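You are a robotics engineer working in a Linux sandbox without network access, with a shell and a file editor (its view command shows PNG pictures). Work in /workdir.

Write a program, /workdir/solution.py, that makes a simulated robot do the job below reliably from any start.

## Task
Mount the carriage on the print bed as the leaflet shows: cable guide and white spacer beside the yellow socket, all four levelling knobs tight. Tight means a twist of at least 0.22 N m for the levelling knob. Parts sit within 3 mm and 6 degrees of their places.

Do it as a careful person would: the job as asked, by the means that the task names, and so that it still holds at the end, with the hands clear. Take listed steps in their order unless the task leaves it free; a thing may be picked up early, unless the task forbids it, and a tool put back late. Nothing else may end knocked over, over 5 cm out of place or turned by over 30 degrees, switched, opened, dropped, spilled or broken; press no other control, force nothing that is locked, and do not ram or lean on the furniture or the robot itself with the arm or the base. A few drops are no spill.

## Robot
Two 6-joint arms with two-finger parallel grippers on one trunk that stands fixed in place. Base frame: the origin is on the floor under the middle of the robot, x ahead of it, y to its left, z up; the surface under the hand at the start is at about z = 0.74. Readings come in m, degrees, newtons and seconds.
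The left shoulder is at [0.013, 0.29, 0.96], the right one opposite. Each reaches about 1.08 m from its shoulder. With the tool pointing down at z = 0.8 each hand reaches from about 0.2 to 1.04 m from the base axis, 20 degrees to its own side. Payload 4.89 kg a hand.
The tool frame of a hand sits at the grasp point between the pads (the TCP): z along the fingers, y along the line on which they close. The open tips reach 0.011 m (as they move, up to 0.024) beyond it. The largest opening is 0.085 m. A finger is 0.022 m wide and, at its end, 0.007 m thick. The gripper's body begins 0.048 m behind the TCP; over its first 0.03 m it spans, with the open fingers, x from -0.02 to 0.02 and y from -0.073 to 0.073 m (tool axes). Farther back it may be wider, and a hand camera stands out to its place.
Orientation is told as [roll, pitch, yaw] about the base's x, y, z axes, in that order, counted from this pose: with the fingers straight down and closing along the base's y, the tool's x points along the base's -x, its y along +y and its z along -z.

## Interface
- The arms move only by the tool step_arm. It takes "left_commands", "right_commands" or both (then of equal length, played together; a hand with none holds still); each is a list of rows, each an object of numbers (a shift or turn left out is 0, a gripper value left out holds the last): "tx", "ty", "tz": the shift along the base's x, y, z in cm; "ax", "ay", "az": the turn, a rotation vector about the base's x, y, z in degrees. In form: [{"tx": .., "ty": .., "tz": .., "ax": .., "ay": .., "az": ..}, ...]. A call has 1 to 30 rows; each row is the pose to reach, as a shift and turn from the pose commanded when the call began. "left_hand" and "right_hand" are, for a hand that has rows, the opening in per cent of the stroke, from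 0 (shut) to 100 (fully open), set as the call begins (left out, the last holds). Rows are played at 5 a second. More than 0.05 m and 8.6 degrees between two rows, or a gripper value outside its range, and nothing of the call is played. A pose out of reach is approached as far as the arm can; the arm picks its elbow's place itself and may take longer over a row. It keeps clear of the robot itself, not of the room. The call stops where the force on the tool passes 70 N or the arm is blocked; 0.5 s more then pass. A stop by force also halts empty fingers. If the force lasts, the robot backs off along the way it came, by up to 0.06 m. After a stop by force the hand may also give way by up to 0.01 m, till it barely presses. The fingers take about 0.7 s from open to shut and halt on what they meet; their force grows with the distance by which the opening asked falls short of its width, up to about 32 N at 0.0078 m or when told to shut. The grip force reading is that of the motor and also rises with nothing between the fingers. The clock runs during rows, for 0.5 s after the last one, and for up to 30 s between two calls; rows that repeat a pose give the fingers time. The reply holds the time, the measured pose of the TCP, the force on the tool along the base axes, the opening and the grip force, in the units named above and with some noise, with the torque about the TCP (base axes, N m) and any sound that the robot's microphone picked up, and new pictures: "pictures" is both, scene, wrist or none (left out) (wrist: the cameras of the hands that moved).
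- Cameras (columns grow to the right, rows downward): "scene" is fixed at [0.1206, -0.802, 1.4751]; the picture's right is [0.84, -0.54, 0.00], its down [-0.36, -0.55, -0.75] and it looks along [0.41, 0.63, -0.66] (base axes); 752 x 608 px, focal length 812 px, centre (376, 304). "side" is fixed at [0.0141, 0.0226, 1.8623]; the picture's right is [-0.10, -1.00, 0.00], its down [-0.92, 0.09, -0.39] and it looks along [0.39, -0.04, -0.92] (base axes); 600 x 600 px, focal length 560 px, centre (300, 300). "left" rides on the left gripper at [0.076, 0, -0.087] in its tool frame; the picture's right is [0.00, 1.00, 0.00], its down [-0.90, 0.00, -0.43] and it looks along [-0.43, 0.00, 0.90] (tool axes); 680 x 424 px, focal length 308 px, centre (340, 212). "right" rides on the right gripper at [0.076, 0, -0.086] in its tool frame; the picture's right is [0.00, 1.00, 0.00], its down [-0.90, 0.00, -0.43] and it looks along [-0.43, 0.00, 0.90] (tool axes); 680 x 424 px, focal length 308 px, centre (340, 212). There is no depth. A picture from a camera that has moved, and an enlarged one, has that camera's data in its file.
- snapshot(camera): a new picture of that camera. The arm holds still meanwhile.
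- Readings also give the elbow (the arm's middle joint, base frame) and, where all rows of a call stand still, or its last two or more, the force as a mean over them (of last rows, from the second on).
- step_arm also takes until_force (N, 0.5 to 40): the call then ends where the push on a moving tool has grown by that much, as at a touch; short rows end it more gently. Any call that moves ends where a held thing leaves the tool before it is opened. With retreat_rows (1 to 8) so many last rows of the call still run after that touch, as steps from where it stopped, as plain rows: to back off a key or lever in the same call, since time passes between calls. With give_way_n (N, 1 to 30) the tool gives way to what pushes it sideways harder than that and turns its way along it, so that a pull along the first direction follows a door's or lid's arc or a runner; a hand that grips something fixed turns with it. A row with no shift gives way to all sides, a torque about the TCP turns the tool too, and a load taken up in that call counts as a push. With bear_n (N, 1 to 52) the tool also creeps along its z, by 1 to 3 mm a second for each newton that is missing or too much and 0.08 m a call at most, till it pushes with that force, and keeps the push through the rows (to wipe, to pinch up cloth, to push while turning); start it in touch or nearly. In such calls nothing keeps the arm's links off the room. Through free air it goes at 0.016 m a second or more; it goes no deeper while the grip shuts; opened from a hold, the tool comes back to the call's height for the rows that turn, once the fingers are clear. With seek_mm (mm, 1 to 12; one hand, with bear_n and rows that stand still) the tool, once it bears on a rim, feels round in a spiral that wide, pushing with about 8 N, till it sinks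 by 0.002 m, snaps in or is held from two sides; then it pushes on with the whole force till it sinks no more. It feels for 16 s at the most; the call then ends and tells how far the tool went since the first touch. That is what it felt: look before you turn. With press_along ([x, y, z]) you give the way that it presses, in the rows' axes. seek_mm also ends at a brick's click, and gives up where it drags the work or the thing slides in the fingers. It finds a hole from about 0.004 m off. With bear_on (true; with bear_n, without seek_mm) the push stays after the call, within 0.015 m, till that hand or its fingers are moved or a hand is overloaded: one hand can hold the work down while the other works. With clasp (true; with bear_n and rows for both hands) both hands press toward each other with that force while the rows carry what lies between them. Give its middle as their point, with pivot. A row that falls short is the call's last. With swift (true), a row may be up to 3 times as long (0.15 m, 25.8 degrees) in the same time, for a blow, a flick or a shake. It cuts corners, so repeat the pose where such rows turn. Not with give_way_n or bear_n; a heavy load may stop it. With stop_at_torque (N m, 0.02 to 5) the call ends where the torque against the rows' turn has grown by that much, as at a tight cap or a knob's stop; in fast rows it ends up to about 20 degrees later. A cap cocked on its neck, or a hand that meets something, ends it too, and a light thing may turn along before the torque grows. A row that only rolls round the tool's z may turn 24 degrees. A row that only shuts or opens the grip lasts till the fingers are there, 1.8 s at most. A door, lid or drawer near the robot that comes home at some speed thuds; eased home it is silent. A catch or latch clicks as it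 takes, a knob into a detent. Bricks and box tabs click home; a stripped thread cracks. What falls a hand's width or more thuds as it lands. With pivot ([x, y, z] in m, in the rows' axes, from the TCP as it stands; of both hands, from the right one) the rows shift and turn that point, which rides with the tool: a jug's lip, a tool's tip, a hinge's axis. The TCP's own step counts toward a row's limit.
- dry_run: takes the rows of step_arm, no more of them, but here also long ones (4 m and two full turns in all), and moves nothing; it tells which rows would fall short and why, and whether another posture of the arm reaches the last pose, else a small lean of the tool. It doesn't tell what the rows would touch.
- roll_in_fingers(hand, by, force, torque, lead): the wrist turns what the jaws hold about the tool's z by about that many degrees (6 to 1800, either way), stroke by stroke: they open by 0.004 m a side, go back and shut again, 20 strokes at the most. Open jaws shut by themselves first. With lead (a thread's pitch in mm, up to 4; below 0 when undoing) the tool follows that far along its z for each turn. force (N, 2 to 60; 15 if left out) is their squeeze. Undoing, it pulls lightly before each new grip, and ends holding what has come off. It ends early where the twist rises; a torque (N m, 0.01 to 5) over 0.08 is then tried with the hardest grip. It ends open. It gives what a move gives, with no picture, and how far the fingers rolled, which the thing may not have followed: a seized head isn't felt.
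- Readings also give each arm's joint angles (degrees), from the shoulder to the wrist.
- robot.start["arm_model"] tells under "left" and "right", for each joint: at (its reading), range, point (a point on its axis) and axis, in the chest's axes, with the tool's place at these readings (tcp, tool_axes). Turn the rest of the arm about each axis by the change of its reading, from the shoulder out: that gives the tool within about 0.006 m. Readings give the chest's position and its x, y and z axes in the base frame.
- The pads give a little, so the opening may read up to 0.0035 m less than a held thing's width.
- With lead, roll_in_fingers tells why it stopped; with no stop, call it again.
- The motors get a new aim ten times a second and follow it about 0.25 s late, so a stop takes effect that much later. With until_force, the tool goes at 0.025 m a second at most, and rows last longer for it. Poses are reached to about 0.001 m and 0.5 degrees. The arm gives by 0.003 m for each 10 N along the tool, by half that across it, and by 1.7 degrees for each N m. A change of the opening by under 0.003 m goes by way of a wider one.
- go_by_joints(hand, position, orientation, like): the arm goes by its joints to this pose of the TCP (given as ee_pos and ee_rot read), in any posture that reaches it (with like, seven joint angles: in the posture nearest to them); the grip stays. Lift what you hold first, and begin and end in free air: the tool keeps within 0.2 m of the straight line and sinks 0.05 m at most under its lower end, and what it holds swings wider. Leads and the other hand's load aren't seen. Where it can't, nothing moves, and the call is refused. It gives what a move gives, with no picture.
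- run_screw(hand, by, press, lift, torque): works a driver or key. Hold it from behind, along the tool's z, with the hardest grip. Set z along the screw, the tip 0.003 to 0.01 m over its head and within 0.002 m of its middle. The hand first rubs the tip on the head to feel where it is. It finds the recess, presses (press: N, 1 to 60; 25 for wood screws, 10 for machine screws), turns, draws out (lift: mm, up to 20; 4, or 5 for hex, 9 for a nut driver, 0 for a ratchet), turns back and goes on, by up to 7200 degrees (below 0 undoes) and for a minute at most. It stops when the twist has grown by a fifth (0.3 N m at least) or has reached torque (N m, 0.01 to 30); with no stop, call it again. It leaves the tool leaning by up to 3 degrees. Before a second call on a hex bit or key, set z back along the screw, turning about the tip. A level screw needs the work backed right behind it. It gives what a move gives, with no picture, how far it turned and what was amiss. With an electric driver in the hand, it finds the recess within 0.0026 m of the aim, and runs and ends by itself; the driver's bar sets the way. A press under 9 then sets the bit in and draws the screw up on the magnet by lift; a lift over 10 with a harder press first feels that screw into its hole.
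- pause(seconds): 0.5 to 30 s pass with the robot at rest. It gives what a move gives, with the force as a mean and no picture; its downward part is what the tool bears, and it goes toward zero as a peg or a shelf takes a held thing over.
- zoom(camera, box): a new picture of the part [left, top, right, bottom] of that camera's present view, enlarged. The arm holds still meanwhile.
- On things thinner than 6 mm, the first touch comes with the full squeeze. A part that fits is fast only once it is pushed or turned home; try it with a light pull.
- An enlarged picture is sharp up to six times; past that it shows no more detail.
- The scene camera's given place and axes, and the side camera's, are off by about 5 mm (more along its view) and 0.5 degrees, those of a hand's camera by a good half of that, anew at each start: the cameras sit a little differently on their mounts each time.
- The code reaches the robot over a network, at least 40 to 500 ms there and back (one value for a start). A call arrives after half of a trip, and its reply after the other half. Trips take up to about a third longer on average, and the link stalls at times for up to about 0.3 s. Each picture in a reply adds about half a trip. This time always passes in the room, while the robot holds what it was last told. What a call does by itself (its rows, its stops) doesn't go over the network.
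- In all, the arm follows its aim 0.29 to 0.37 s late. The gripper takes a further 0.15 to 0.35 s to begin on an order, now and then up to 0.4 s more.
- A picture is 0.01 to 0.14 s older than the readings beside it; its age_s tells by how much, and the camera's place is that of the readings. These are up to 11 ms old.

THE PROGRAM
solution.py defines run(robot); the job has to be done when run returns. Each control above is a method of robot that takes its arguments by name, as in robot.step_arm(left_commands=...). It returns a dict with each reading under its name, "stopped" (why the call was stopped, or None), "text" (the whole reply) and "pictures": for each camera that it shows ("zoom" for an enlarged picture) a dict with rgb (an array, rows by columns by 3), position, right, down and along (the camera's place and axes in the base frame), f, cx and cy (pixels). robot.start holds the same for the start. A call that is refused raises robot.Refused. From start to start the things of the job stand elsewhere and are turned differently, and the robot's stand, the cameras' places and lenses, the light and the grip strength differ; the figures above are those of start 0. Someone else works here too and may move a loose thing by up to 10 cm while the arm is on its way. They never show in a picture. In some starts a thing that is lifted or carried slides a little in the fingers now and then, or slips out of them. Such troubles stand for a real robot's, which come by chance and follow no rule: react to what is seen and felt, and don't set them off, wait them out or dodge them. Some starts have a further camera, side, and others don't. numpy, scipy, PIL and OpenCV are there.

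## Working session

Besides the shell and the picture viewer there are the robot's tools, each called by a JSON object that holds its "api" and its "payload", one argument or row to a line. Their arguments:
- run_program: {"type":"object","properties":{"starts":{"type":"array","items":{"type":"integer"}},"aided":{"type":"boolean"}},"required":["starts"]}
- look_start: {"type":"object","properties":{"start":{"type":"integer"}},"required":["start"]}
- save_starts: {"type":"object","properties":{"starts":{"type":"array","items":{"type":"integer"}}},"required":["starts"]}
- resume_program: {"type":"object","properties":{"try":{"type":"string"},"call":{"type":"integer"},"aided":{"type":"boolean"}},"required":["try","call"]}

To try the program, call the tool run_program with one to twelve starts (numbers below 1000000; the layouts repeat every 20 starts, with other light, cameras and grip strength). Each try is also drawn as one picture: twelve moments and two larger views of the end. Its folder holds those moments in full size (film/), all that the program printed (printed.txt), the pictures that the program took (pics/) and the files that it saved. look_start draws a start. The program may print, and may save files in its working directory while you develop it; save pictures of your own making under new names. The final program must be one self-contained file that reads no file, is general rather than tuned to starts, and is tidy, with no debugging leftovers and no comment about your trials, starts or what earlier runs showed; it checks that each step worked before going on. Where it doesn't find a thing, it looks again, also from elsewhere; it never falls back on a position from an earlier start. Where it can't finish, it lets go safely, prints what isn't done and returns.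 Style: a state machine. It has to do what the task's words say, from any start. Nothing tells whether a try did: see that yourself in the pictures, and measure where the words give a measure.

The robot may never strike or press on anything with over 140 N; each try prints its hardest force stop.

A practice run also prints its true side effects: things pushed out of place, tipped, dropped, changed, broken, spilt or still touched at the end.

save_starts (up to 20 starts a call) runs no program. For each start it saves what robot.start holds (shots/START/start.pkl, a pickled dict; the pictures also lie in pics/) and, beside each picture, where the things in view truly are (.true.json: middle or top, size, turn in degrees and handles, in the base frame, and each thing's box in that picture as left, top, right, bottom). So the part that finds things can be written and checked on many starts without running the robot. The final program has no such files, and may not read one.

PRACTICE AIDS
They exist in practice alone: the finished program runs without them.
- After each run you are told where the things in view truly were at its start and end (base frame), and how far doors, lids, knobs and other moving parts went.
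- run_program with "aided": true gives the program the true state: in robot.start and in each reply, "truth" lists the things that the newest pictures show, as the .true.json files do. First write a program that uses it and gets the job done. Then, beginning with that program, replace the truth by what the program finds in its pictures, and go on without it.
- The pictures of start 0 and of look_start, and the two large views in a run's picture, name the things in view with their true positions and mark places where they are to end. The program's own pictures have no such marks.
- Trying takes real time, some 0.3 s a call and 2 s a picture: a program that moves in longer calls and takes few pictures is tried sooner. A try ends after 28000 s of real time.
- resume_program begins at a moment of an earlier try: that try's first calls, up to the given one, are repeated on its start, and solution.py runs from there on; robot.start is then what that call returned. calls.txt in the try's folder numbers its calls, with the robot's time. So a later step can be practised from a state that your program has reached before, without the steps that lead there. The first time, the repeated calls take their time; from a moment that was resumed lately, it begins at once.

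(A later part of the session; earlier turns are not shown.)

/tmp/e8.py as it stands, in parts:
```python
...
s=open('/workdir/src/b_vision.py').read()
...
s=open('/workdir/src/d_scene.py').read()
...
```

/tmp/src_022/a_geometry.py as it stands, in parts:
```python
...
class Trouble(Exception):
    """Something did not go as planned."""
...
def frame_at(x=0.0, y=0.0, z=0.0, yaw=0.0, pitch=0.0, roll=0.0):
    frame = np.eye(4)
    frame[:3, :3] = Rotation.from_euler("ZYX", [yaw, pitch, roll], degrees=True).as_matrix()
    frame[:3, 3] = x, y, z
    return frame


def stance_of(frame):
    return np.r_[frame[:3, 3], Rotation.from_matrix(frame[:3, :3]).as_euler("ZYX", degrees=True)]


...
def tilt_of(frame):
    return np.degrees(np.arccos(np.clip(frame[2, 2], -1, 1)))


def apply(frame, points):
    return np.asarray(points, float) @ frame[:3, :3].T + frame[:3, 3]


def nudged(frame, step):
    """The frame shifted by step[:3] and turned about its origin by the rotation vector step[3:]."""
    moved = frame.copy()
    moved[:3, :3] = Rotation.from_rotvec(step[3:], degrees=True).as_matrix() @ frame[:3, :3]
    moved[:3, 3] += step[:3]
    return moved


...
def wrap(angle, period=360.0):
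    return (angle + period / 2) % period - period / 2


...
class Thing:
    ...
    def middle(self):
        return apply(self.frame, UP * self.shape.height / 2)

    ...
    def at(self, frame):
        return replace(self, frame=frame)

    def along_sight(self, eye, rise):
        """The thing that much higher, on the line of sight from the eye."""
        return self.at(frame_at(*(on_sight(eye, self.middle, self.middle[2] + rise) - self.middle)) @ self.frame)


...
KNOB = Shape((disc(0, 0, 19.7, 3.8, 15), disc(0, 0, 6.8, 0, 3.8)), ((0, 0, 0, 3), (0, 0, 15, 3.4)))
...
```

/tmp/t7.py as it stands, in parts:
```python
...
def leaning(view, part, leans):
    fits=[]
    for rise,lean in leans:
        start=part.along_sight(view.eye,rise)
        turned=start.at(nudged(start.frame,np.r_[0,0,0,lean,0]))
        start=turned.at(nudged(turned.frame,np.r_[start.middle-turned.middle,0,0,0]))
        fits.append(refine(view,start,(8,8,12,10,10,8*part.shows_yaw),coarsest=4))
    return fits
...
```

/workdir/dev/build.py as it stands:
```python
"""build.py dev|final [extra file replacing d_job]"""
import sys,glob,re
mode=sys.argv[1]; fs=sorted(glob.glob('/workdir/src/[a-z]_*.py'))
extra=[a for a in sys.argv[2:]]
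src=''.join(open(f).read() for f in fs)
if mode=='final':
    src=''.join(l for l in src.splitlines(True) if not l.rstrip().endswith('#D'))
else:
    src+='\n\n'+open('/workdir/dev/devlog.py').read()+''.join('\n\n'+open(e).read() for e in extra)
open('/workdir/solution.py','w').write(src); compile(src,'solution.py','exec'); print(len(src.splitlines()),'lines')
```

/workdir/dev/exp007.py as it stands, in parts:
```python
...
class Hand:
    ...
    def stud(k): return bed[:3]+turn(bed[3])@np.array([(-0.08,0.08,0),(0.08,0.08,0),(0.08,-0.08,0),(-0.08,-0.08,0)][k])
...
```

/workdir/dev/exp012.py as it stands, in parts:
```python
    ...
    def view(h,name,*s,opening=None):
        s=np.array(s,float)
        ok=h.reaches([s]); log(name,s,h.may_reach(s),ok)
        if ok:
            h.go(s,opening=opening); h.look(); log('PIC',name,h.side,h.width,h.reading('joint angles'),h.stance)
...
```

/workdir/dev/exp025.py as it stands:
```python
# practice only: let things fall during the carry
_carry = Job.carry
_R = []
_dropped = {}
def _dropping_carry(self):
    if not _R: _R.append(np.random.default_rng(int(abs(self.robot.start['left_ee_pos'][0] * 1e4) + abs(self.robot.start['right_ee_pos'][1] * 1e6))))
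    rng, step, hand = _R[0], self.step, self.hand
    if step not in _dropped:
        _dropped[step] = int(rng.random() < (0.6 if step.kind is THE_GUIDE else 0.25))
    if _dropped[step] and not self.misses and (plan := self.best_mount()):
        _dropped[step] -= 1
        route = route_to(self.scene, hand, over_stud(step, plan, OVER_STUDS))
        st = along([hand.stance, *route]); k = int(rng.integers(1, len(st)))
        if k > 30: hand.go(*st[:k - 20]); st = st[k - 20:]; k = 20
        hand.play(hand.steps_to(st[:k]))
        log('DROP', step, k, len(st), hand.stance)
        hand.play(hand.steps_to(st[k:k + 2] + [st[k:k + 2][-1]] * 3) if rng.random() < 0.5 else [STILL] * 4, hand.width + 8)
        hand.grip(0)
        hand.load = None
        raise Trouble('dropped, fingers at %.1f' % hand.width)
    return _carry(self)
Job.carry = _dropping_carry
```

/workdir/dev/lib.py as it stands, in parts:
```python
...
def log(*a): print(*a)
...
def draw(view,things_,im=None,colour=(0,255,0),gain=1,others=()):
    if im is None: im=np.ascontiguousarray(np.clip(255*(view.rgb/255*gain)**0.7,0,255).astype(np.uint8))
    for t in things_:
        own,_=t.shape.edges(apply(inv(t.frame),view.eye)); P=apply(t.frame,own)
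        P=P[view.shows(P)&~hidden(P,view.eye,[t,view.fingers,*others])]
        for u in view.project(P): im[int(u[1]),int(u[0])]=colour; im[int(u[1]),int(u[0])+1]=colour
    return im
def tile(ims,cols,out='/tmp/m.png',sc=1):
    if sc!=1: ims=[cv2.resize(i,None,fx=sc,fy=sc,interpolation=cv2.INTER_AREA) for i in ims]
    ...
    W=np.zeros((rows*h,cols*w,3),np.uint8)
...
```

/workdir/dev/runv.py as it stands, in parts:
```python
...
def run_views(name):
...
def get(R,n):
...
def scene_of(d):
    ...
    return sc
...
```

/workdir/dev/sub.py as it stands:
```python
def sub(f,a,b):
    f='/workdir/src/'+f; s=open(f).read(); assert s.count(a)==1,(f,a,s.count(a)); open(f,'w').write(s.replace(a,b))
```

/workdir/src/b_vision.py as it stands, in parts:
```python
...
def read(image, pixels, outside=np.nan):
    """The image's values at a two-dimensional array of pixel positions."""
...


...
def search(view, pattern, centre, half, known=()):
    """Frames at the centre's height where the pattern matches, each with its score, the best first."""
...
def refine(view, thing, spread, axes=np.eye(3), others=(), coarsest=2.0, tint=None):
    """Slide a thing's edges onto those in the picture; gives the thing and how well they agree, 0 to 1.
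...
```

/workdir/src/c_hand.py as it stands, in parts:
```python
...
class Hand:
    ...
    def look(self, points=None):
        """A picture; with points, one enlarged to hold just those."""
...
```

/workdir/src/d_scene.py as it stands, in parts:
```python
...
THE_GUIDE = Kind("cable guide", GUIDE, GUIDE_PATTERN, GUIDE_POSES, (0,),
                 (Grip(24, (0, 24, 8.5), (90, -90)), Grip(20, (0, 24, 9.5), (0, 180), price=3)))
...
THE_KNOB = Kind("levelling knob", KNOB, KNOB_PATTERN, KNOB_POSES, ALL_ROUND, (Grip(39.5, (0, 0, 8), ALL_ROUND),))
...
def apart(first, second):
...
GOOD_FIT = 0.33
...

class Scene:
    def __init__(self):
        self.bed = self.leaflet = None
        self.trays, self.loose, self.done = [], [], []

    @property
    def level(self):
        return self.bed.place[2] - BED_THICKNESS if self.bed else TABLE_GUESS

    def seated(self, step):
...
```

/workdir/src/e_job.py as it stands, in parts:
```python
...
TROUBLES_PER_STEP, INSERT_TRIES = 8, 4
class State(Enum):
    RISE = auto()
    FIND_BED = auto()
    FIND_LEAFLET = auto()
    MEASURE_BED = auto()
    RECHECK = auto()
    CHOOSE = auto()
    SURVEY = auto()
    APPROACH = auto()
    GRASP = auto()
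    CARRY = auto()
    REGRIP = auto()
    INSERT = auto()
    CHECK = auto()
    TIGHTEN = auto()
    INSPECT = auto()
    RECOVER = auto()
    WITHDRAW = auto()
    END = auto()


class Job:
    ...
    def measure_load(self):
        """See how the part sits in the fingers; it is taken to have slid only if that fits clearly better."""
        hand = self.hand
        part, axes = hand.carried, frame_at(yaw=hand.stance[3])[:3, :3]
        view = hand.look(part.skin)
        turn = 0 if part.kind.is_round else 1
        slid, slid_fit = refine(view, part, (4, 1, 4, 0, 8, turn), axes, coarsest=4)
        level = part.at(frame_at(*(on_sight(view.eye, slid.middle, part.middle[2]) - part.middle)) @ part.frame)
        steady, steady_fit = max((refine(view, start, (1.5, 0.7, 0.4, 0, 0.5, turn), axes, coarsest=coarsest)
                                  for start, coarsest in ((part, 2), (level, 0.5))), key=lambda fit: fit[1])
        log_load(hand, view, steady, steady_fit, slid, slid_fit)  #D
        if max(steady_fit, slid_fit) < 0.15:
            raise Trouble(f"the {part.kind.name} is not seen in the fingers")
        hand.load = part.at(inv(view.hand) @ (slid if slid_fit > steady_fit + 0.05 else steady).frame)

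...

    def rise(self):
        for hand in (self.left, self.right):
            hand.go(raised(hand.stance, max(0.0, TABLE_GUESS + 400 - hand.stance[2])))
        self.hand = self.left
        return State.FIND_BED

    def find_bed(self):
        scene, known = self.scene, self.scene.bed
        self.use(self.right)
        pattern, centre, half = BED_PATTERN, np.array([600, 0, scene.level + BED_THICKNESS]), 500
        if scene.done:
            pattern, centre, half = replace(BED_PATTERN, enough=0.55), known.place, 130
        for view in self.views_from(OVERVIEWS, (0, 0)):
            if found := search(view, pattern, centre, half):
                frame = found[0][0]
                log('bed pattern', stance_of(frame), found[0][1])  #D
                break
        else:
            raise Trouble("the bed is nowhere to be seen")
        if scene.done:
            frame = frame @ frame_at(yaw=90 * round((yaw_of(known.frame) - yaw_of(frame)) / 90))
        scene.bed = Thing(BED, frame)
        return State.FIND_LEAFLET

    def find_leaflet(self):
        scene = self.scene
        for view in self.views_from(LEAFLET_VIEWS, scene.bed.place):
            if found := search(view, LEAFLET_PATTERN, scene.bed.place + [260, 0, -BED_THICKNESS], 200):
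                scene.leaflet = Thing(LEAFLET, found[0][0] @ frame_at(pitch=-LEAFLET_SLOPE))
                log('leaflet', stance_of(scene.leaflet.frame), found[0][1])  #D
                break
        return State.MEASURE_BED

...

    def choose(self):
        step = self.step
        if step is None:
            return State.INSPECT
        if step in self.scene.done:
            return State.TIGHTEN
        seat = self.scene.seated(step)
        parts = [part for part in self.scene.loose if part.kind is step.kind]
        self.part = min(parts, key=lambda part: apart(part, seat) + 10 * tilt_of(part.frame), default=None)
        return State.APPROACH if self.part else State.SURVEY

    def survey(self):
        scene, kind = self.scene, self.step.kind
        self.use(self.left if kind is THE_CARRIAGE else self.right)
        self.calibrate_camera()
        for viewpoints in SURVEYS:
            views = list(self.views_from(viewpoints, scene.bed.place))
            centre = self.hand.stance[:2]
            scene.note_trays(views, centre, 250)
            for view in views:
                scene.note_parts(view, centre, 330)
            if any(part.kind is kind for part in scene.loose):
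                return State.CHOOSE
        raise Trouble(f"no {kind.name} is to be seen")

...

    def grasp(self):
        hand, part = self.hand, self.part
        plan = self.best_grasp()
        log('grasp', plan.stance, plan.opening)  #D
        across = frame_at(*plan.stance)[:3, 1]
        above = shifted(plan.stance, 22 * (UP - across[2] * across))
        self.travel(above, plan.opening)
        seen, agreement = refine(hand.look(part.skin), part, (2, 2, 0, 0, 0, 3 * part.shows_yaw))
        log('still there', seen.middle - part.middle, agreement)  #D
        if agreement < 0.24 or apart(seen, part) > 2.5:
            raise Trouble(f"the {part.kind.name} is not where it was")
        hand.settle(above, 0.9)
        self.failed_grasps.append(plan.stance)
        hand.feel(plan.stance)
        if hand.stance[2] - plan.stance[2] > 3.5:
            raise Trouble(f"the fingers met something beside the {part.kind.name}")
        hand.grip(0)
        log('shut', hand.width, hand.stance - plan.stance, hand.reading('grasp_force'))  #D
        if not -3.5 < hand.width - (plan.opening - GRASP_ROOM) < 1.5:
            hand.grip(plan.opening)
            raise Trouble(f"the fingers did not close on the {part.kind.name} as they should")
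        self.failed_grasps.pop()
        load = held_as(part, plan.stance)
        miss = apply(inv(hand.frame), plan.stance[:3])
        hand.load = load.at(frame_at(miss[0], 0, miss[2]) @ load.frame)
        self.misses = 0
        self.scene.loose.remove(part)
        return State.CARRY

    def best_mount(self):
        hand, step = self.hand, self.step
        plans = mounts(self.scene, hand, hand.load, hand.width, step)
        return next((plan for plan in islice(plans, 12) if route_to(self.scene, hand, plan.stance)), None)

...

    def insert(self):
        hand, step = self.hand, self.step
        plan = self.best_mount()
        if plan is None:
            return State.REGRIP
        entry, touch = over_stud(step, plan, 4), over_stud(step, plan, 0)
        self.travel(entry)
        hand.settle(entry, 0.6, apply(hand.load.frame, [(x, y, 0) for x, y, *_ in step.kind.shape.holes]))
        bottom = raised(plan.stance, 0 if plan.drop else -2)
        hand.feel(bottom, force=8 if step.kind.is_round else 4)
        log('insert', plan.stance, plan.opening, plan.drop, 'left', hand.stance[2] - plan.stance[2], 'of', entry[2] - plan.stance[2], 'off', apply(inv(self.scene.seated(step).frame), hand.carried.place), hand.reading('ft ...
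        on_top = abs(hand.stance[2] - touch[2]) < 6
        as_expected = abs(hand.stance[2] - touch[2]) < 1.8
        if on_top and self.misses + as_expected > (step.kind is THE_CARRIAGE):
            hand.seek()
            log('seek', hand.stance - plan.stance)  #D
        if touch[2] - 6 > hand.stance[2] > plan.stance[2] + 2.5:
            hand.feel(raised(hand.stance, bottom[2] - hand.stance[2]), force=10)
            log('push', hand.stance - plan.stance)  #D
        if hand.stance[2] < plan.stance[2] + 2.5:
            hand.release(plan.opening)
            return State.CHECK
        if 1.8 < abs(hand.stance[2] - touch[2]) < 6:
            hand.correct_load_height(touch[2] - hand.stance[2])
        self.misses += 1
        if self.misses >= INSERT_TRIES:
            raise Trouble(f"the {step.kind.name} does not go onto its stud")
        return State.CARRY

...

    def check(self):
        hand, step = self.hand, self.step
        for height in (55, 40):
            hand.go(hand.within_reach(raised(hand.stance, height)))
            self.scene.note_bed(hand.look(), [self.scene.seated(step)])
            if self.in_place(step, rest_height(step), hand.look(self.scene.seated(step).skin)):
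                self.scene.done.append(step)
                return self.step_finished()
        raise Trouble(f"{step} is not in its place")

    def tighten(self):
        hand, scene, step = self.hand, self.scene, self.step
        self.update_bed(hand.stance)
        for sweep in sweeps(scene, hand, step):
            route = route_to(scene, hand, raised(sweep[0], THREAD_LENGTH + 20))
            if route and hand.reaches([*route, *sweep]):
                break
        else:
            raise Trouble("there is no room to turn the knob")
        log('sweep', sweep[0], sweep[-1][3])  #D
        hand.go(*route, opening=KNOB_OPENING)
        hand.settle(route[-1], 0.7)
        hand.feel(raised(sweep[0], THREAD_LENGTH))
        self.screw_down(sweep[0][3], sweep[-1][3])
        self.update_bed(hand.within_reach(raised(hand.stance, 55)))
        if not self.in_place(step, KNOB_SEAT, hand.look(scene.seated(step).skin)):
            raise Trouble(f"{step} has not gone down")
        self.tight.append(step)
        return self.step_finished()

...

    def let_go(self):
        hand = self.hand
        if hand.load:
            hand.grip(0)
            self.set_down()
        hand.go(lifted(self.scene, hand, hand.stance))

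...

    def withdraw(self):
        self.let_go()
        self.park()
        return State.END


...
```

```bash
cd /workdir; cat > /tmp/loads.py <<'E'
import re,glob,numpy as np
rows=[]
for f in sorted(glob.glob('/workdir/runs/02[0-5]_start*/log.txt')):
    kind=''
    for l in open(f):
        m=re.search(r'STATE CARRY the (.*?) at',l)
        if m: kind=m.group(1)
        m=re.match(r'\[\d+\] load \[(.*?)\] steady \[(.*?)\] ([\d.\-e]+) slid \[(.*?)\] ([\d.\-e]+) TRUE-was \[(.*?)\] (\d+)',l)
        if m:
            a=lambda s:np.array(s.split(),float)
            rows.append((f.split('/')[-2],kind,a(m[2]),float(m[3]),a(m[4]),float(m[5]),a(m[6]),int(m[7])))
print(len(rows))
for r in rows:
    d=r[5]-r[3]
    if d>0.035 or np.linalg.norm(r[6])>2.5 or r[7]>4 or max(r[3],r[5])<0.25:
        print(r[0],r[1][:6],'d=%.2f'%d,'steady',r[3],'errS %.1f'%np.linalg.norm(r[2][:3]-r[6]),'errL %.1f'%np.linalg.norm(r[4][:3]-r[6]),'slid',r[4],'true',r[6],r[7])
E
python /tmp/loads.py
```

```text
562
020_start1 orange d=0.04 steady 0.18 errS 1.5 errL 4.4 slid [-2.3  0.6  2.8 -3.2] true [ 0.7 -0.5 -0.2] 91
020_start1 orange d=0.03 steady 0.19 errS 1.5 errL 0.5 slid [ 0.6  0.2 -0.9  6.2] true [ 0.8 -0.3 -0.9] 91
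020_start1 orange d=0.02 steady 0.2 errS 8.0 errL 4.9 slid [ 1.7  0.1 -2.5 -3. ] true [ 4.8 -0.9 -6.2] 91
020_start1 orange d=0.10 steady 0.12 errS 14.0 errL 10.6 slid [ 2.3  0.3 -2.9 -9.6] true [  9.1  -0.3 -11. ] 92
020_start10 white  d=0.06 steady 0.34 errS 1.4 errL 1.6 slid [-0.2 -0.6  1.  -1.5] true [-0.6  0.2 -0.3] 0
020_start12 cable  d=0.10 steady 0.29 errS 2.7 errL 1.5 slid [ 0.9  0.3 -3.1  2.8] true [ 0.5 -0.7 -2. ] 3
020_start12 orange d=0.01 steady 0.37 errS 0.9 errL 1.7 slid [ 0.9  0.3 -1.8  0.3] true [ 0.4 -0.6 -0.5] 179
020_start3 white  d=0.04 steady 0.33 errS 0.7 errL 1.0 slid [0.  0.3 0.1 1.5] true [-0.9  0.   0.5] 1
020_start6 orange d=0.06 steady 0.39 errS 1.9 errL 5.8 slid [ 2.7  0.5 -3.9  2.9] true [-0.8 -0.5  0.6] 0
020_start6 orange d=0.07 steady 0.36 errS 1.8 errL 5.9 slid [ 3.   0.  -3.9 -0.7] true [-0.9 -0.8  0.5] 3
020_start9 orange d=0.04 steady 0.38 errS 1.9 errL 4.8 slid [ 2.7  0.1 -2.2 -0.2] true [-0.9  0.1  1. ] 0
021_start11 white  d=0.04 steady 0.28 errS 1.7 errL 0.6 slid [ 0.5  0.3 -1.8 -1.1] true [ 0.1  0.4 -2.2] 2
021_start11 carria d=0.15 steady 0.32 errS 4.6 errL 1.2 slid [ 2.5 -0.2 -4.   0.5] true [ 2.5  0.1 -5.2] 0
021_start14 white  d=0.06 steady 0.34 errS 1.1 errL 2.1 slid [ 0.5  0.3  1.5 -4.4] true [ 1.  -0.3 -0.5] 2
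021_start14 orange d=0.06 steady 0.34 errS 3.1 errL 6.9 slid [ 3.7  0.8 -3.5  4.6] true [-0.5  0.3  1.9] 1
021_start14 orange d=0.08 steady 0.29 errS 2.4 errL 3.1 slid [ 1.5  0.3 -1.3 -5.2] true [-0.8 -1.   0.4] 4
021_start14 orange d=0.04 steady 0.36 errS 1.2 errL 1.2 slid [0.5 0.5 0.2 2.8] true [-0.1 -0.5  0.1] 2
021_start16 cable  d=0.07 steady 0.3 errS 1.7 errL 1.3 slid [ 0.5 -0.1 -2.9  0.1] true [-0.5  0.2 -2.1] 3
021_start16 white  d=0.01 steady 0.39 errS 0.8 errL 0.9 slid [1.3 0.2 0.7 1.4] true [ 0.8 -0.  -0. ] 179
021_start16 white  d=0.01 steady 0.41 errS 0.7 errL 1.5 slid [ 1.4  0.1 -1.1 -0.5] true [0.5 0.2 0.1] 179
021_start16 orange d=0.02 steady 0.37 errS 2.3 errL 1.9 slid [0.6 0.2 0.3 0.6] true [-1.2  0.6  0.7] 179
021_start18 cable  d=0.19 steady 0.22 errS 5.4 errL 0.9 slid [ 0.   0.4 -6.3 -3.9] true [-0.1  0.4 -5.4] 4
021_start19 white  d=0.05 steady 0.31 errS 0.6 errL 0.4 slid [ 0.1  0.2  0.1 -1.6] true [0.1 0.  0.5] 2
022_start21 orange d=0.00 steady 0.39 errS 1.0 errL 0.5 slid [ 0.7 -0.5 -1.3 -0.9] true [ 0.2 -0.4 -1.4] 179
022_start24 cable  d=0.18 steady 0.22 errS 5.0 errL 2.0 slid [ 0.8  0.3 -7.  -4.7] true [ 0.   0.2 -5.2] 6
022_start24 carria d=0.15 steady 0.31 errS 3.1 errL 0.6 slid [-0.1  0.3 -4.   0.1] true [-0.2  0.7 -3.6] 0
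022_start28 orange d=-0.10 steady 0.31 errS 2.6 errL 2.4 slid [ 2.   0.1 -3.9 -6.5] true [ 0.8  1.1 -2.1] 1
022_start31 carria d=0.08 steady 0.39 errS 1.1 errL 0.8 slid [ 0.  -0.1 -2.6  0.1] true [ 0.2 -0.3 -1.9] 0
022_start33 cable  d=0.15 steady 0.21 errS 5.8 errL 1.0 slid [ 0.3  0.  -6.4 -1.2] true [ 1.  -0.3 -5.7] 5
022_start33 carria d=0.30 steady 0.24 errS 4.6 errL 0.8 slid [-0.6 -0.2 -4.7  0.5] true [ 0.1  0.  -4.4] 1
022_start36 orange d=0.04 steady 0.35 errS 1.3 errL 5.5 slid [ 2.9  0.1 -3.7  1.7] true [-0.3 -0.2  0.8] 0
022_start37 orange d=0.04 steady 0.39 errS 1.1 errL 2.5 slid [-1.6  0.4  2.6 -1.9] true [-0.7 -0.2  0.4] 1
022_start37 carria d=0.27 steady 0.22 errS 6.0 errL 0.8 slid [-0.4 -0.5 -6.2  0.7] true [-0.4  0.3 -6.4] 1
022_start38 white  d=0.04 steady 0.37 errS 1.5 errL 2.1 slid [ 1.2 -0.3 -1.   2.4] true [-0.1  0.1  0.6] 0
023_start22 orange d=0.04 steady 0.38 errS 2.0 errL 3.6 slid [ 1.8  0.  -1.9  4.1] true [-0.4 -0.4  0.9] 0
023_start22 orange d=0.06 steady 0.35 errS 0.5 errL 3.1 slid [ 1.9  0.  -2.8  1.2] true [-0.3 -0.2 -0.6] 1
023_start23 orange d=0.10 steady 0.3 errS 4.4 errL 1.2 slid [-0.1  0.5  3.6 -0.7] true [ 0.5 -0.3  3. ] 1
023_start23 levell d=0.10 steady 0.26 errS 0.5 errL 2.0 slid [ 0.3  0.7 -2.4  0.1] true [-1.   0.4 -0.9] 2
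023_start26 orange d=0.07 steady 0.35 errS 1.1 errL 3.4 slid [ 1.6  0.2 -1.6  6.7] true [-0.5 -0.6  1. ] 1
023_start26 orange d=-0.01 steady 0.42 errS 3.1 errL 3.2 slid [0.  0.  0.  0.5] true [-2.1 -0.5  2.4] 6
023_start27 white  d=0.05 steady 0.32 errS 2.5 errL 1.9 slid [ 1.9 -0.3  1.5  1.6] true [ 0.  -0.1  1.6] 0
023_start29 white  d=0.06 steady 0.35 errS 2.4 errL 2.1 slid [ 1.4 -0.4  0.  -2.9] true [-0.2 -0.2  1.4] 2
023_start30 orange d=0.04 steady 0.3 errS 1.4 errL 3.6 slid [-1.6  0.4  3.6 -0.6] true [-0.2  0.4  0.3] 2
023_start32 cable  d=0.06 steady 0.35 errS 2.6 errL 1.2 slid [ 0.6  0.3 -2.7  1.8] true [ 0.8 -0.2 -1.6] 2
023_start32 orange d=-0.14 steady 0.42 errS 0.6 errL 2.0 slid [ 2.5 -0.   0.7 15.2] true [ 0.5 -0.2  0.4] 179
023_start34 white  d=0.04 steady 0.31 errS 3.3 errL 7.0 slid [ 5.1 -0.6 -2.8  4.7] true [ 1.1 -0.6  3. ] 2
023_start34 orange d=0.04 steady 0.34 errS 3.8 errL 9.4 slid [ 3.7 -0.5 -5.   2.9] true [-1.3 -0.1  2.9] 0
023_start34 orange d=0.07 steady 0.33 errS 2.6 errL 7.0 slid [ 4.1 -0.5 -4.2  4.2] true [0.9 0.5 2. ] 1
023_start34 orange d=0.08 steady 0.28 errS 2.0 errL 2.7 slid [ 0.9 -0.1 -0.7 -3.6] true [-0.5  0.5  1.5] 4
023_start34 carria d=0.15 steady 0.3 errS 3.4 errL 0.6 slid [-0.3 -0.1 -3.4  0.1] true [-0.2  0.5 -3.5] 0
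023_start34 carria d=0.26 steady 0.19 errS 6.1 errL 0.5 slid [-0.1  0.  -6.3  0. ] true [ 0.  -0.3 -6.7] 0
023_start35 orange d=0.06 steady 0.4 errS 1.3 errL 6.0 slid [ 3.7  0.3 -4.1  3.2] true [-0.1 -0.   0.5] 0
023_start35 orange d=0.04 steady 0.39 errS 1.1 errL 1.2 slid [ 0.8  0.2 -0.4 -1.5] true [-0.1 -0.6 -0.4] 3
023_start41 orange d=0.00 steady 0.35 errS 2.3 errL 2.3 slid [ 0.7  0.4 -0.1 -1.6] true [-1.5 -0.2  0.2] 180
023_start44 cable  d=0.13 steady 0.3 errS 2.4 errL 2.0 slid [ 0.5 -0.1 -4.1 -2.4] true [-0.6  0.1 -2.4] 3
023_start44 carria d=0.14 steady 0.32 errS 4.1 errL 0.6 slid [-0.6 -0.  -4.2  0.2] true [-0.6  0.2 -4.8] 0
024_start103 orange d=0.05 steady 0.35 errS 0.7 errL 2.4 slid [ 2.4 -0.1 -2.  -4.1] true [ 0.5 -0.3 -0.6] 0
024_start107 white  d=0.05 steady 0.3 errS 1.5 errL 1.2 slid [-0.4 -0.4  2.5 -0.9] true [0.1 0.3 1.6] 1
024_start107 orange d=0.04 steady 0.42 errS 0.8 errL 1.1 slid [ 0.1 -0.5  1.7 -1.4] true [-0.1 -0.6  0.6] 2
024_start109 levell d=0.27 steady 0.17 errS 6.7 errL 1.9 slid [ 1.4 -0.   4.5  0.4] true [-0.4  0.1  5. ] 0
024_start110 cable  d=0.12 steady 0.28 errS 2.0 errL 1.5 slid [ 0.4 -0.4 -3.   1.7] true [-0.7 -0.6 -2. ] 2
024_start110 white  d=0.04 steady 0.32 errS 1.4 errL 0.5 slid [ 0.5 -0.5  1.   1.9] true [ 0.2 -0.1  1. ] 1
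024_start110 orange d=0.05 steady 0.3 errS 0.2 errL 1.4 slid [-1.  -0.   1.3 -3.9] true [-0.  -0.1  0.3] 2
024_start111 orange d=0.06 steady 0.29 errS 3.8 errL 1.9 slid [0.3 0.3 1.8 1. ] true [-0.7  0.2  3.4] 1
024_start112 orange d=0.01 steady 0.39 errS 2.0 errL 1.8 slid [ 0.1 -0.6 -0.1 -0.1] true [-1.3 -0.6  1. ] 178
024_start115 orange d=0.05 steady 0.38 errS 0.7 errL 5.8 slid [ 3.5 -0.4 -4.6  3.1] true [ 0.2 -0.   0.2] 0
024_start116 white  d=0.05 steady 0.33 errS 0.8 errL 2.9 slid [ 2.6 -0.1 -1.5 -4.5] true [1.  0.1 0.9] 2
025_start14 orange d=0.00 steady 0.39 errS 1.1 errL 1.3 slid [ 0.   0.3  0.2 -0.7] true [-0.5  0.4 -1. ] 179
025_start16 white  d=0.02 steady 0.13 errS 2.8 errL 7.5 slid [ 4.1  1.3 -4.6 -0.4] true [-0.6  0.1  1.1] 1
025_start16 orange d=0.06 steady 0.34 errS 1.7 errL 6.2 slid [ 3.2 -0.1 -4.3  2.1] true [-0.4 -0.4  0.8] 2
025_start16 orange d=0.06 steady 0.37 errS 1.4 errL 8.2 slid [ 4.5 -0.  -6.   2.6] true [-0.1  0.4  0.8] 1
025_start16 orange d=-0.02 steady 0.39 errS 9.3 errL 4.9 slid [-1.3 -0.1  4.4 -3.9] true [-5.2 -0.4  7.3] 3
025_start16 orange d=0.00 steady 0.41 errS 10.4 errL 8.0 slid [-1.   0.   1.9 -0.6] true [-5.8  0.5  8.3] 3
025_start16 orange d=-0.01 steady 0.42 errS 9.5 errL 8.9 slid [-0.5  0.   0.6  0.2] true [-5.2 -0.1  8.1] 4
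025_start16 orange d=0.02 steady 0.35 errS 3.7 errL 0.5 slid [-0.4  0.   2.8 -2.5] true [-0.5 -0.5  2.8] 1
025_start16 orange d=0.04 steady 0.33 errS 1.0 errL 1.7 slid [ 0.4 -0.1 -0.6 -1.6] true [-0.6  0.3  0.7] 1
025_start17 white  d=0.04 steady 0.34 errS 0.6 errL 2.3 slid [-1.1 -0.2  2.3 -3.2] true [0.  0.3 0.4] 0
025_start4 orange d=0.04 steady 0.38 errS 1.6 errL 3.3 slid [ 1.8 -0.1 -1.1  1.4] true [-0.4 -0.   1.3] 0
```

```bash
cd /workdir; cp -r src /tmp/src_025; cat > /tmp/e1.py <<'E'
from sub import sub
sub('e_job.py','slid_fit > steady_fit + 0.05','slid_fit > steady_fit + 0.09')
sub('a_geometry.py','''    def along_sight(self, eye, rise):
''','''    def turned(self, turn):
        """The thing turned about its middle by a rotation vector."""
        frame = nudged(self.frame, np.r_[0, 0, 0, turn])
        return self.at(frame_at(*(self.middle - self.at(frame).middle)) @ frame)

    def along_sight(self, eye, rise):
''')
sub('d_scene.py','''class Scene:
''','''def leaning(view, part):
    """The part as it fits a close view best if it may lean any way, and the agreement."""
    starts = [part.along_sight(view.eye, 4)]
    if part.kind is THE_KNOB:
        starts.append(part.at(starts[0].frame @ frame_at(z=KNOB.height + KNOB.prisms[0].low, pitch=180)))
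    leans = ((0, 0, 0), (20, 0, 0), (-20, 0, 0), (0, 20, 0), (0, -20, 0))
    return max((refine(view, start.turned(lean), (8, 8, 12, 10, 10, 8 * part.shows_yaw), coarsest=4)
                for start, lean in product(starts, leans)), key=fit_quality)


class Scene:
''')
E
dev/py /tmp/e1.py; python dev/build.py dev; cat dev/lib.py | head -30; cat > /tmp/t8.py <<'E'
from runv import *
ims=[]
for name in sys.argv[1:]:
    R=run_views(name); Lg=open(f'/workdir/runs/{name}/log.txt').read().split('\n')
    ns=[int(Lg[i-1].split()[2]) for i,l in enumerate(Lg) if 'still there' in l and 'not where' in Lg[i+1]]
    for n in ns[:3]:
        d=R[n]; v=get(R,n); sc=scene_of(d); part=min(sc.loose,key=lambda p:norm(p.middle[:2]-d['stance'][:2]))
        t=time.time(); best=leaning(v,part)
        mid=apply(best[0].frame,[0,11.5,7.5]) if part.kind is THE_GUIDE else best[0].middle
        th=min(d['truth'],key=lambda t:norm(1000*np.array(t['centre'])-mid))
        print(name,n,part.kind.name,f'{time.time()-t:.0f}s',round(best[1],2),'tilt was',round(tilt_of(part.frame)),'now',round(tilt_of(best[0].frame)),'true',th['tilt'],1000*np.array(th['centre'])-mid,flush=True)
        ims.append(draw(v,[best[0]]))
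tile(ims,5,sc=0.4)
E
dev/py /tmp/t8.py $(grep -l "Trouble in GRASP: the .* not where" runs/02[0-5]_start*/log.txt | cut -d/ -f2)
```

```text
1689 lines
import sys, json, pickle, glob, time
import numpy as np
from PIL import Image
np.set_printoptions(precision=2,suppress=True,linewidth=200)
def log(*a): print(*a)
for f in sorted(glob.glob('/workdir/src/[a-z]_*.py')): exec(compile(open(f).read(),f,'exec'))
from truth import things
def load(path):
    path=path[:-4] if path.endswith('.png') else path
    d=json.load(open(path+'.json'))
    d['rgb']=np.array(Image.open(path+'.png').convert('RGB'))
    return d
def stated(s,side):
    S=pickle.load(open(f'/workdir/shots/{s}/start.pkl','rb'))
    r,p,y=S[side+'_ee_rot']
    return inv(frame_at(*1000*np.array(S[side+'_ee_pos']),y,p,r))@camera_frame(S['pictures'][side])
def draw(view,things_,im=None,colour=(0,255,0),gain=1,others=()):
    if im is None: im=np.ascontiguousarray(np.clip(255*(view.rgb/255*gain)**0.7,0,255).astype(np.uint8))
    for t in things_:
        own,_=t.shape.edges(apply(inv(t.frame),view.eye)); P=apply(t.frame,own)
        P=P[view.shows(P)&~hidden(P,view.eye,[t,view.fingers,*others])]
        for u in view.project(P): im[int(u[1]),int(u[0])]=colour; im[int(u[1]),int(u[0])+1]=colour
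    return im
def tile(ims,cols,out='/tmp/m.png',sc=1):
    if sc!=1: ims=[cv2.resize(i,None,fx=sc,fy=sc,interpolation=cv2.INTER_AREA) for i in ims]
    h=max(i.shape[0] for i in ims); w=max(i.shape[1] for i in ims); rows=(len(ims)+cols-1)//cols
    W=np.zeros((rows*h,cols*w,3),np.uint8)
    for j,i in enumerate(ims): W[j//cols*h:j//cols*h+i.shape[0],j%cols*w:j%cols*w+i.shape[1]]=i
    Image.fromarray(W).save(out)
020_start1 41 orange spacer 3s 0.31 tilt was 0 now 26 true 90 [ 8.47 -0.89 -9.95]
020_start1 49 orange spacer 2s 0.29 tilt was 0 now 21 true 90 [-1.27 -0.19  1.24]
020_start6 25 orange spacer 3s 0.14 tilt was 0 now 20 true 0 [-34.87  48.35  -9.43]
020_start9 34 orange spacer 2s 0.14 tilt was 0 now 24 true 0 [45.14 55.64  0.83]
021_start14 14 cable guide 4s 0.12 tilt was 0 now 8 true 0 [-60.28  26.52 -15.11]
021_start16 129 levelling knob 5s 0.38 tilt was 0 now 157 true 157 [-0.58 -0.65  1.51]
021_start16 138 levelling knob 6s 0.38 tilt was 0 now 157 true 157 [-0.44 -0.71  1.45]
021_start16 147 levelling knob 5s 0.38 tilt was 0 now 157 true 157 [-0.51 -0.76  1.31]
021_start17 112 levelling knob 5s 0.41 tilt was 0 now 0 true 180 [ 0.18 -0.45  4.27]
021_start17 120 levelling knob 5s 0.42 tilt was 0 now 0 true 180 [-0.34 -0.35  4.45]
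021_start17 128 levelling knob 5s 0.43 tilt was 0 now 0 true 180 [-0.29 -0.65  4.89]
021_start18 40 orange spacer 3s 0.15 tilt was 0 now 9 true 0 [ 74.97  -0.05 -15.27]
021_start19 71 levelling knob 5s 0.1 tilt was 0 now 23 true 0 [-15.95 -79.18 -14.1 ]
022_start25 69 levelling knob 5s 0.1 tilt was 0 now 28 true 0 [ 23.39 -36.83  -9.1 ]
023_start22 15 cable guide 5s 0.12 tilt was 0 now 13 true 0 [18.18 54.82 -5.91]
023_start23 26 orange spacer 3s 0.15 tilt was 0 now 9 true 0 [-35.4  -39.29 -11.03]
023_start26 62 levelling knob 5s 0.08 tilt was 0 now 15 true 0 [  0.19 -36.31  -5.11]
023_start29 20 white spacer 2s 0.16 tilt was 0 now 6 true 0 [-75.1   10.76 -14.05]
023_start32 78 levelling knob 5s 0.09 tilt was 0 now 21 true 0 [ -7.49  14.31 -16.94]
023_start39 59 levelling knob 5s 0.12 tilt was 0 now 13 true 0 [ 64.12 -37.29 -33.33]
023_start44 26 orange spacer 3s 0.15 tilt was 0 now 9 true 0 [ 47.7  -82.16 -10.96]
024_start103 77 levelling knob 5s 0.08 tilt was 0 now 21 true 0 [ -3.23  -8.95 -18.16]
024_start110 14 cable guide 6s 0.19 tilt was 0 now 28 true 0 [-50.34 -25.85 -14.34]
024_start111 15 cable guide 5s 0.16 tilt was 0 now 5 true 0 [ 57.75  27.38 -14.13]
024_start118 26 orange spacer 2s 0.12 tilt was 0 now 34 true 0 [-46.74 -33.67  -1.58]
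025_start1 22 cable guide 5s 0.41 tilt was 0 now 14 true 14 [ 0.11 -0.44  0.01]
025_start1 30 cable guide 4s 0.42 tilt was 0 now 14 true 14 [ 0.21 -0.69  0.14]
025_start1 38 cable guide 5s 0.46 tilt was 0 now 15 true 14 [ 0.   -0.4   0.02]
025_start13 14 cable guide 5s 0.17 tilt was 0 now 20 true 0 [ 44.22  33.07 -10.51]
025_start14 36 white spacer 2s 0.05 tilt was 0 now 8 true 0 [-48.94  38.6    7.14]
025_start16 161 levelling knob 3s 0.48 tilt was 0 now 5 true 0 [55.13 -0.74 -5.3 ]
025_start18 120 levelling knob 5s 0.42 tilt was 0 now 24 true 24 [-0.3  -0.23  0.28]
025_start18 130 levelling knob 5s 0.42 tilt was 0 now 22 true 24 [-0.2  -0.61  0.18]
025_start18 140 levelling knob 5s 0.42 tilt was 0 now 21 true 24 [-0.06 -0.67  0.06]
```

```bash
cd /workdir; dev/py /tmp/t8.py 025_start16 025_start18 025_start1 021_start16; grep -n -B12 -A4 "PIC 161" runs/025_start16/log.txt | cut -c1-200
```

```text
025_start16 161 levelling knob 3s 0.48 tilt was 0 now 5 true 0 [55.13 -0.74 -5.3 ]
025_start18 120 levelling knob 5s 0.42 tilt was 0 now 24 true 24 [-0.3  -0.23  0.28]
025_start18 130 levelling knob 5s 0.42 tilt was 0 now 22 true 24 [-0.2  -0.61  0.18]
025_start18 140 levelling knob 5s 0.42 tilt was 0 now 21 true 24 [-0.06 -0.67  0.06]
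025_start1 22 cable guide 4s 0.41 tilt was 0 now 14 true 14 [ 0.11 -0.44  0.01]
025_start1 30 cable guide 5s 0.42 tilt was 0 now 14 true 14 [ 0.21 -0.69  0.14]
025_start1 38 cable guide 5s 0.46 tilt was 0 now 15 true 14 [ 0.   -0.4   0.02]
021_start16 129 levelling knob 4s 0.38 tilt was 0 now 157 true 157 [-0.58 -0.65  1.51]
021_start16 138 levelling knob 5s 0.38 tilt was 0 now 157 true 157 [-0.44 -0.71  1.45]
021_start16 147 levelling knob 5s 0.38 tilt was 0 now 157 true 157 [-0.51 -0.76  1.31]
911-[1481] in place the levelling knob at (-80, 80) mm on the bed [-0.3   0.16  0.   -0.  ] 0.28
912-[1481] STATE CHOOSE the levelling knob at (80, -80) mm on the bed
913-[1481] STATE APPROACH the levelling knob at (80, -80) mm on the bed
914-[1489] PIC 160 right [ 533.5 -107.   860.6   -0.2    0.    -0.1] 46.5
915-[1489]    trays [array([ 589.53, -177.57,  739.62,    4.53]), array([589.12, 371.29, 739.23,   4.82])]
916-[1489]    poses levelling knob [0.48 0.31]
917-[1489]    poses levelling knob [0.49 0.32]
918-[1489]    seen levelling knob [ 532.61 -105.53  751.12] 0 0 0.49
919-[1489]    seen levelling knob [ 520.12 -177.01  751.12] 0 0 0.48
920-[1489]    seen levelling knob [ 595.26 -170.92  751.12] 0 0 0.45
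921-[1489] STATE GRASP the levelling knob at (80, -80) mm on the bed
922-[1489] grasp [ 532.61 -105.53  769.83   -0.      0.      0.  ] 47.5
923:[1496] PIC 161 right [ 530.3 -106.1  791.    -0.2    0.    -0.1] 46.5
924-[1496] still there [-0.88  1.46  0.  ] 0.0
925-[1496] Trouble in GRASP: the levelling knob is not where it was
926-[1496] STATE RECOVER the levelling knob at (80, -80) mm on the bed
927-[1498] STATE FIND_BED the levelling knob at (80, -80) mm on the bed
```

View /tmp/m.png

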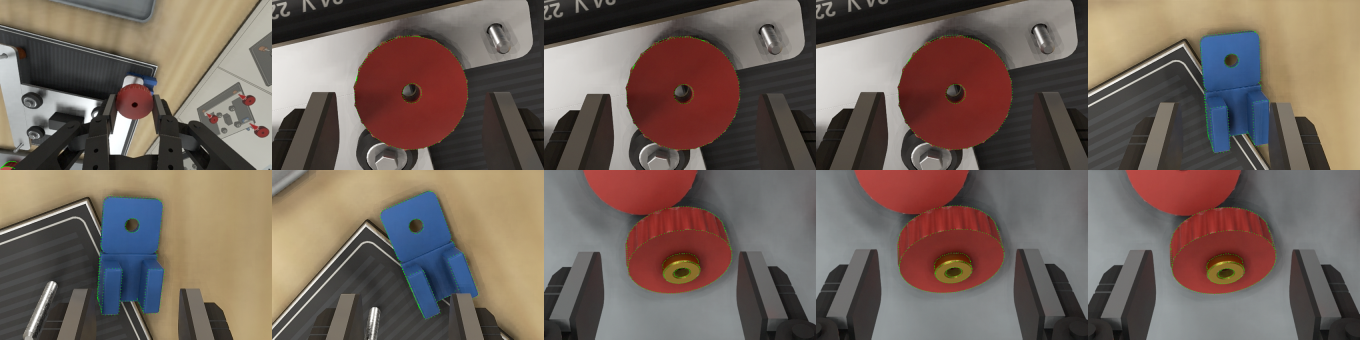

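```bash
cd /workdir; ls runs/025_start16/pics | tail -3; ls runs/025_start16/pics | sed -n '20,26p'; cat > /tmp/e2.py <<'E'
from sub import sub
sub('e_job.py','''    GRASP = auto()
''','''    GRASP = auto()
    LOOK_CLOSER = auto()
''')
sub('e_job.py','''        if agreement < 0.24 or apart(seen, part) > 2.5:
            raise Trouble(f"the {part.kind.name} is not where it was")
''','''        if agreement < 0.24 or apart(seen, part) > 2.5:
            return State.LOOK_CLOSER
''')
sub('e_job.py','''    def best_mount(self):
''','''    def look_closer(self):
        """A part that does not look as expected has either been moved or leans on something."""
        was = self.part
        self.part, agreement = leaning(self.hand.look(was.skin), was)
        lean = tilt_of(inv(was.frame) @ self.part.frame)
        log('closer', stance_of(self.part.frame), lean, agreement)  #D
        if agreement < GOOD_FIT or abs(wrap(lean, 180)) < 8 or self.troubles >= TROUBLES_PER_STEP:
            raise Trouble(f"the {was.kind.name} is not where it was")
        self.troubles += 1
        self.scene.loose[self.scene.loose.index(was)] = self.part
        return State.GRASP

    def best_mount(self):
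''')
# docstrings for the states that lack them
sub('e_job.py','''    def rise(self):
''','''    def rise(self):
        """Lift both hands clear of everything; the left one is the first to be parked."""
''')
sub('e_job.py','''    def find_bed(self):
''','''    def find_bed(self):
        """Look for the dark plate from high above; once parts are on it, it can only be near where it was."""
''')
sub('e_job.py','''    def find_leaflet(self):
''','''    def find_leaflet(self):
        """The leaflet stands behind the bed, where the hands have to keep clear of it."""
''')
sub('e_job.py','''    def choose(self):
''','''    def choose(self):
        """Go on with the first unfinished step, with the handiest part that is known for it."""
''')
sub('e_job.py','''    def survey(self):
''','''    def survey(self):
        """Look over the table, from one place after another, till the part that is needed is seen."""
''')
sub('e_job.py','''    def grasp(self):
''','''    def grasp(self):
        """Make sure from right above that the part is still there, come down softly and check its width."""
''')
sub('e_job.py','''    def insert(self):
''','''    def insert(self):
        """Lower the part by touch; if it stands on the stud's tip, feel round for the hole or measure anew."""
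''')
sub('e_job.py','''    def check(self):
''','''    def check(self):
        """Rise from the part and see that it sits on its stud."""
''')
sub('e_job.py','''    def tighten(self):
''','''    def tighten(self):
        """Screw the knob down and see that it has come to lie on the carriage."""
''')
sub('e_job.py','''    def let_go(self):
''','''    def let_go(self):
        """Put down whatever is held, and rise."""
''')
sub('e_job.py','''    def withdraw(self):
''','''    def withdraw(self):
        """End with the hands empty and clear of the work."""
''')
E
dev/py /tmp/e2.py; python dev/build.py dev dev/exp025.py 2>/dev/null || (cd dev; python build.py dev exp025.py); cat dev/summ.sh
```

```text
993_right.png
997_zoom.json
997_zoom.png
026_zoom.png
030_zoom.json
030_zoom.png
034_zoom.json
034_zoom.png
037_zoom.json
037_zoom.png
1737 lines
#!/bin/bash
for d in /workdir/runs/$1_start*; do L=$d/log.txt; echo "$(basename $d): inserts $(grep -c '] insert' $L) seeks $(grep -c '] seek' $L) push $(grep -c '] push' $L) regrip $(grep -c 'STATE REGRIP' $L) pulls $(grep -c '] pull' $L) minplace $(grep '] in place' $L | awk '{print $NF}' | sort -n | head -1) minstill $(grep '] still there' $L | awk '{print $NF}' | sort -n | head -1) stops $(grep -c -i -e 'passed' -e blocked -e thud -e crack $L) $(grep Trouble $L | tr '\n' ';')"; done
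```

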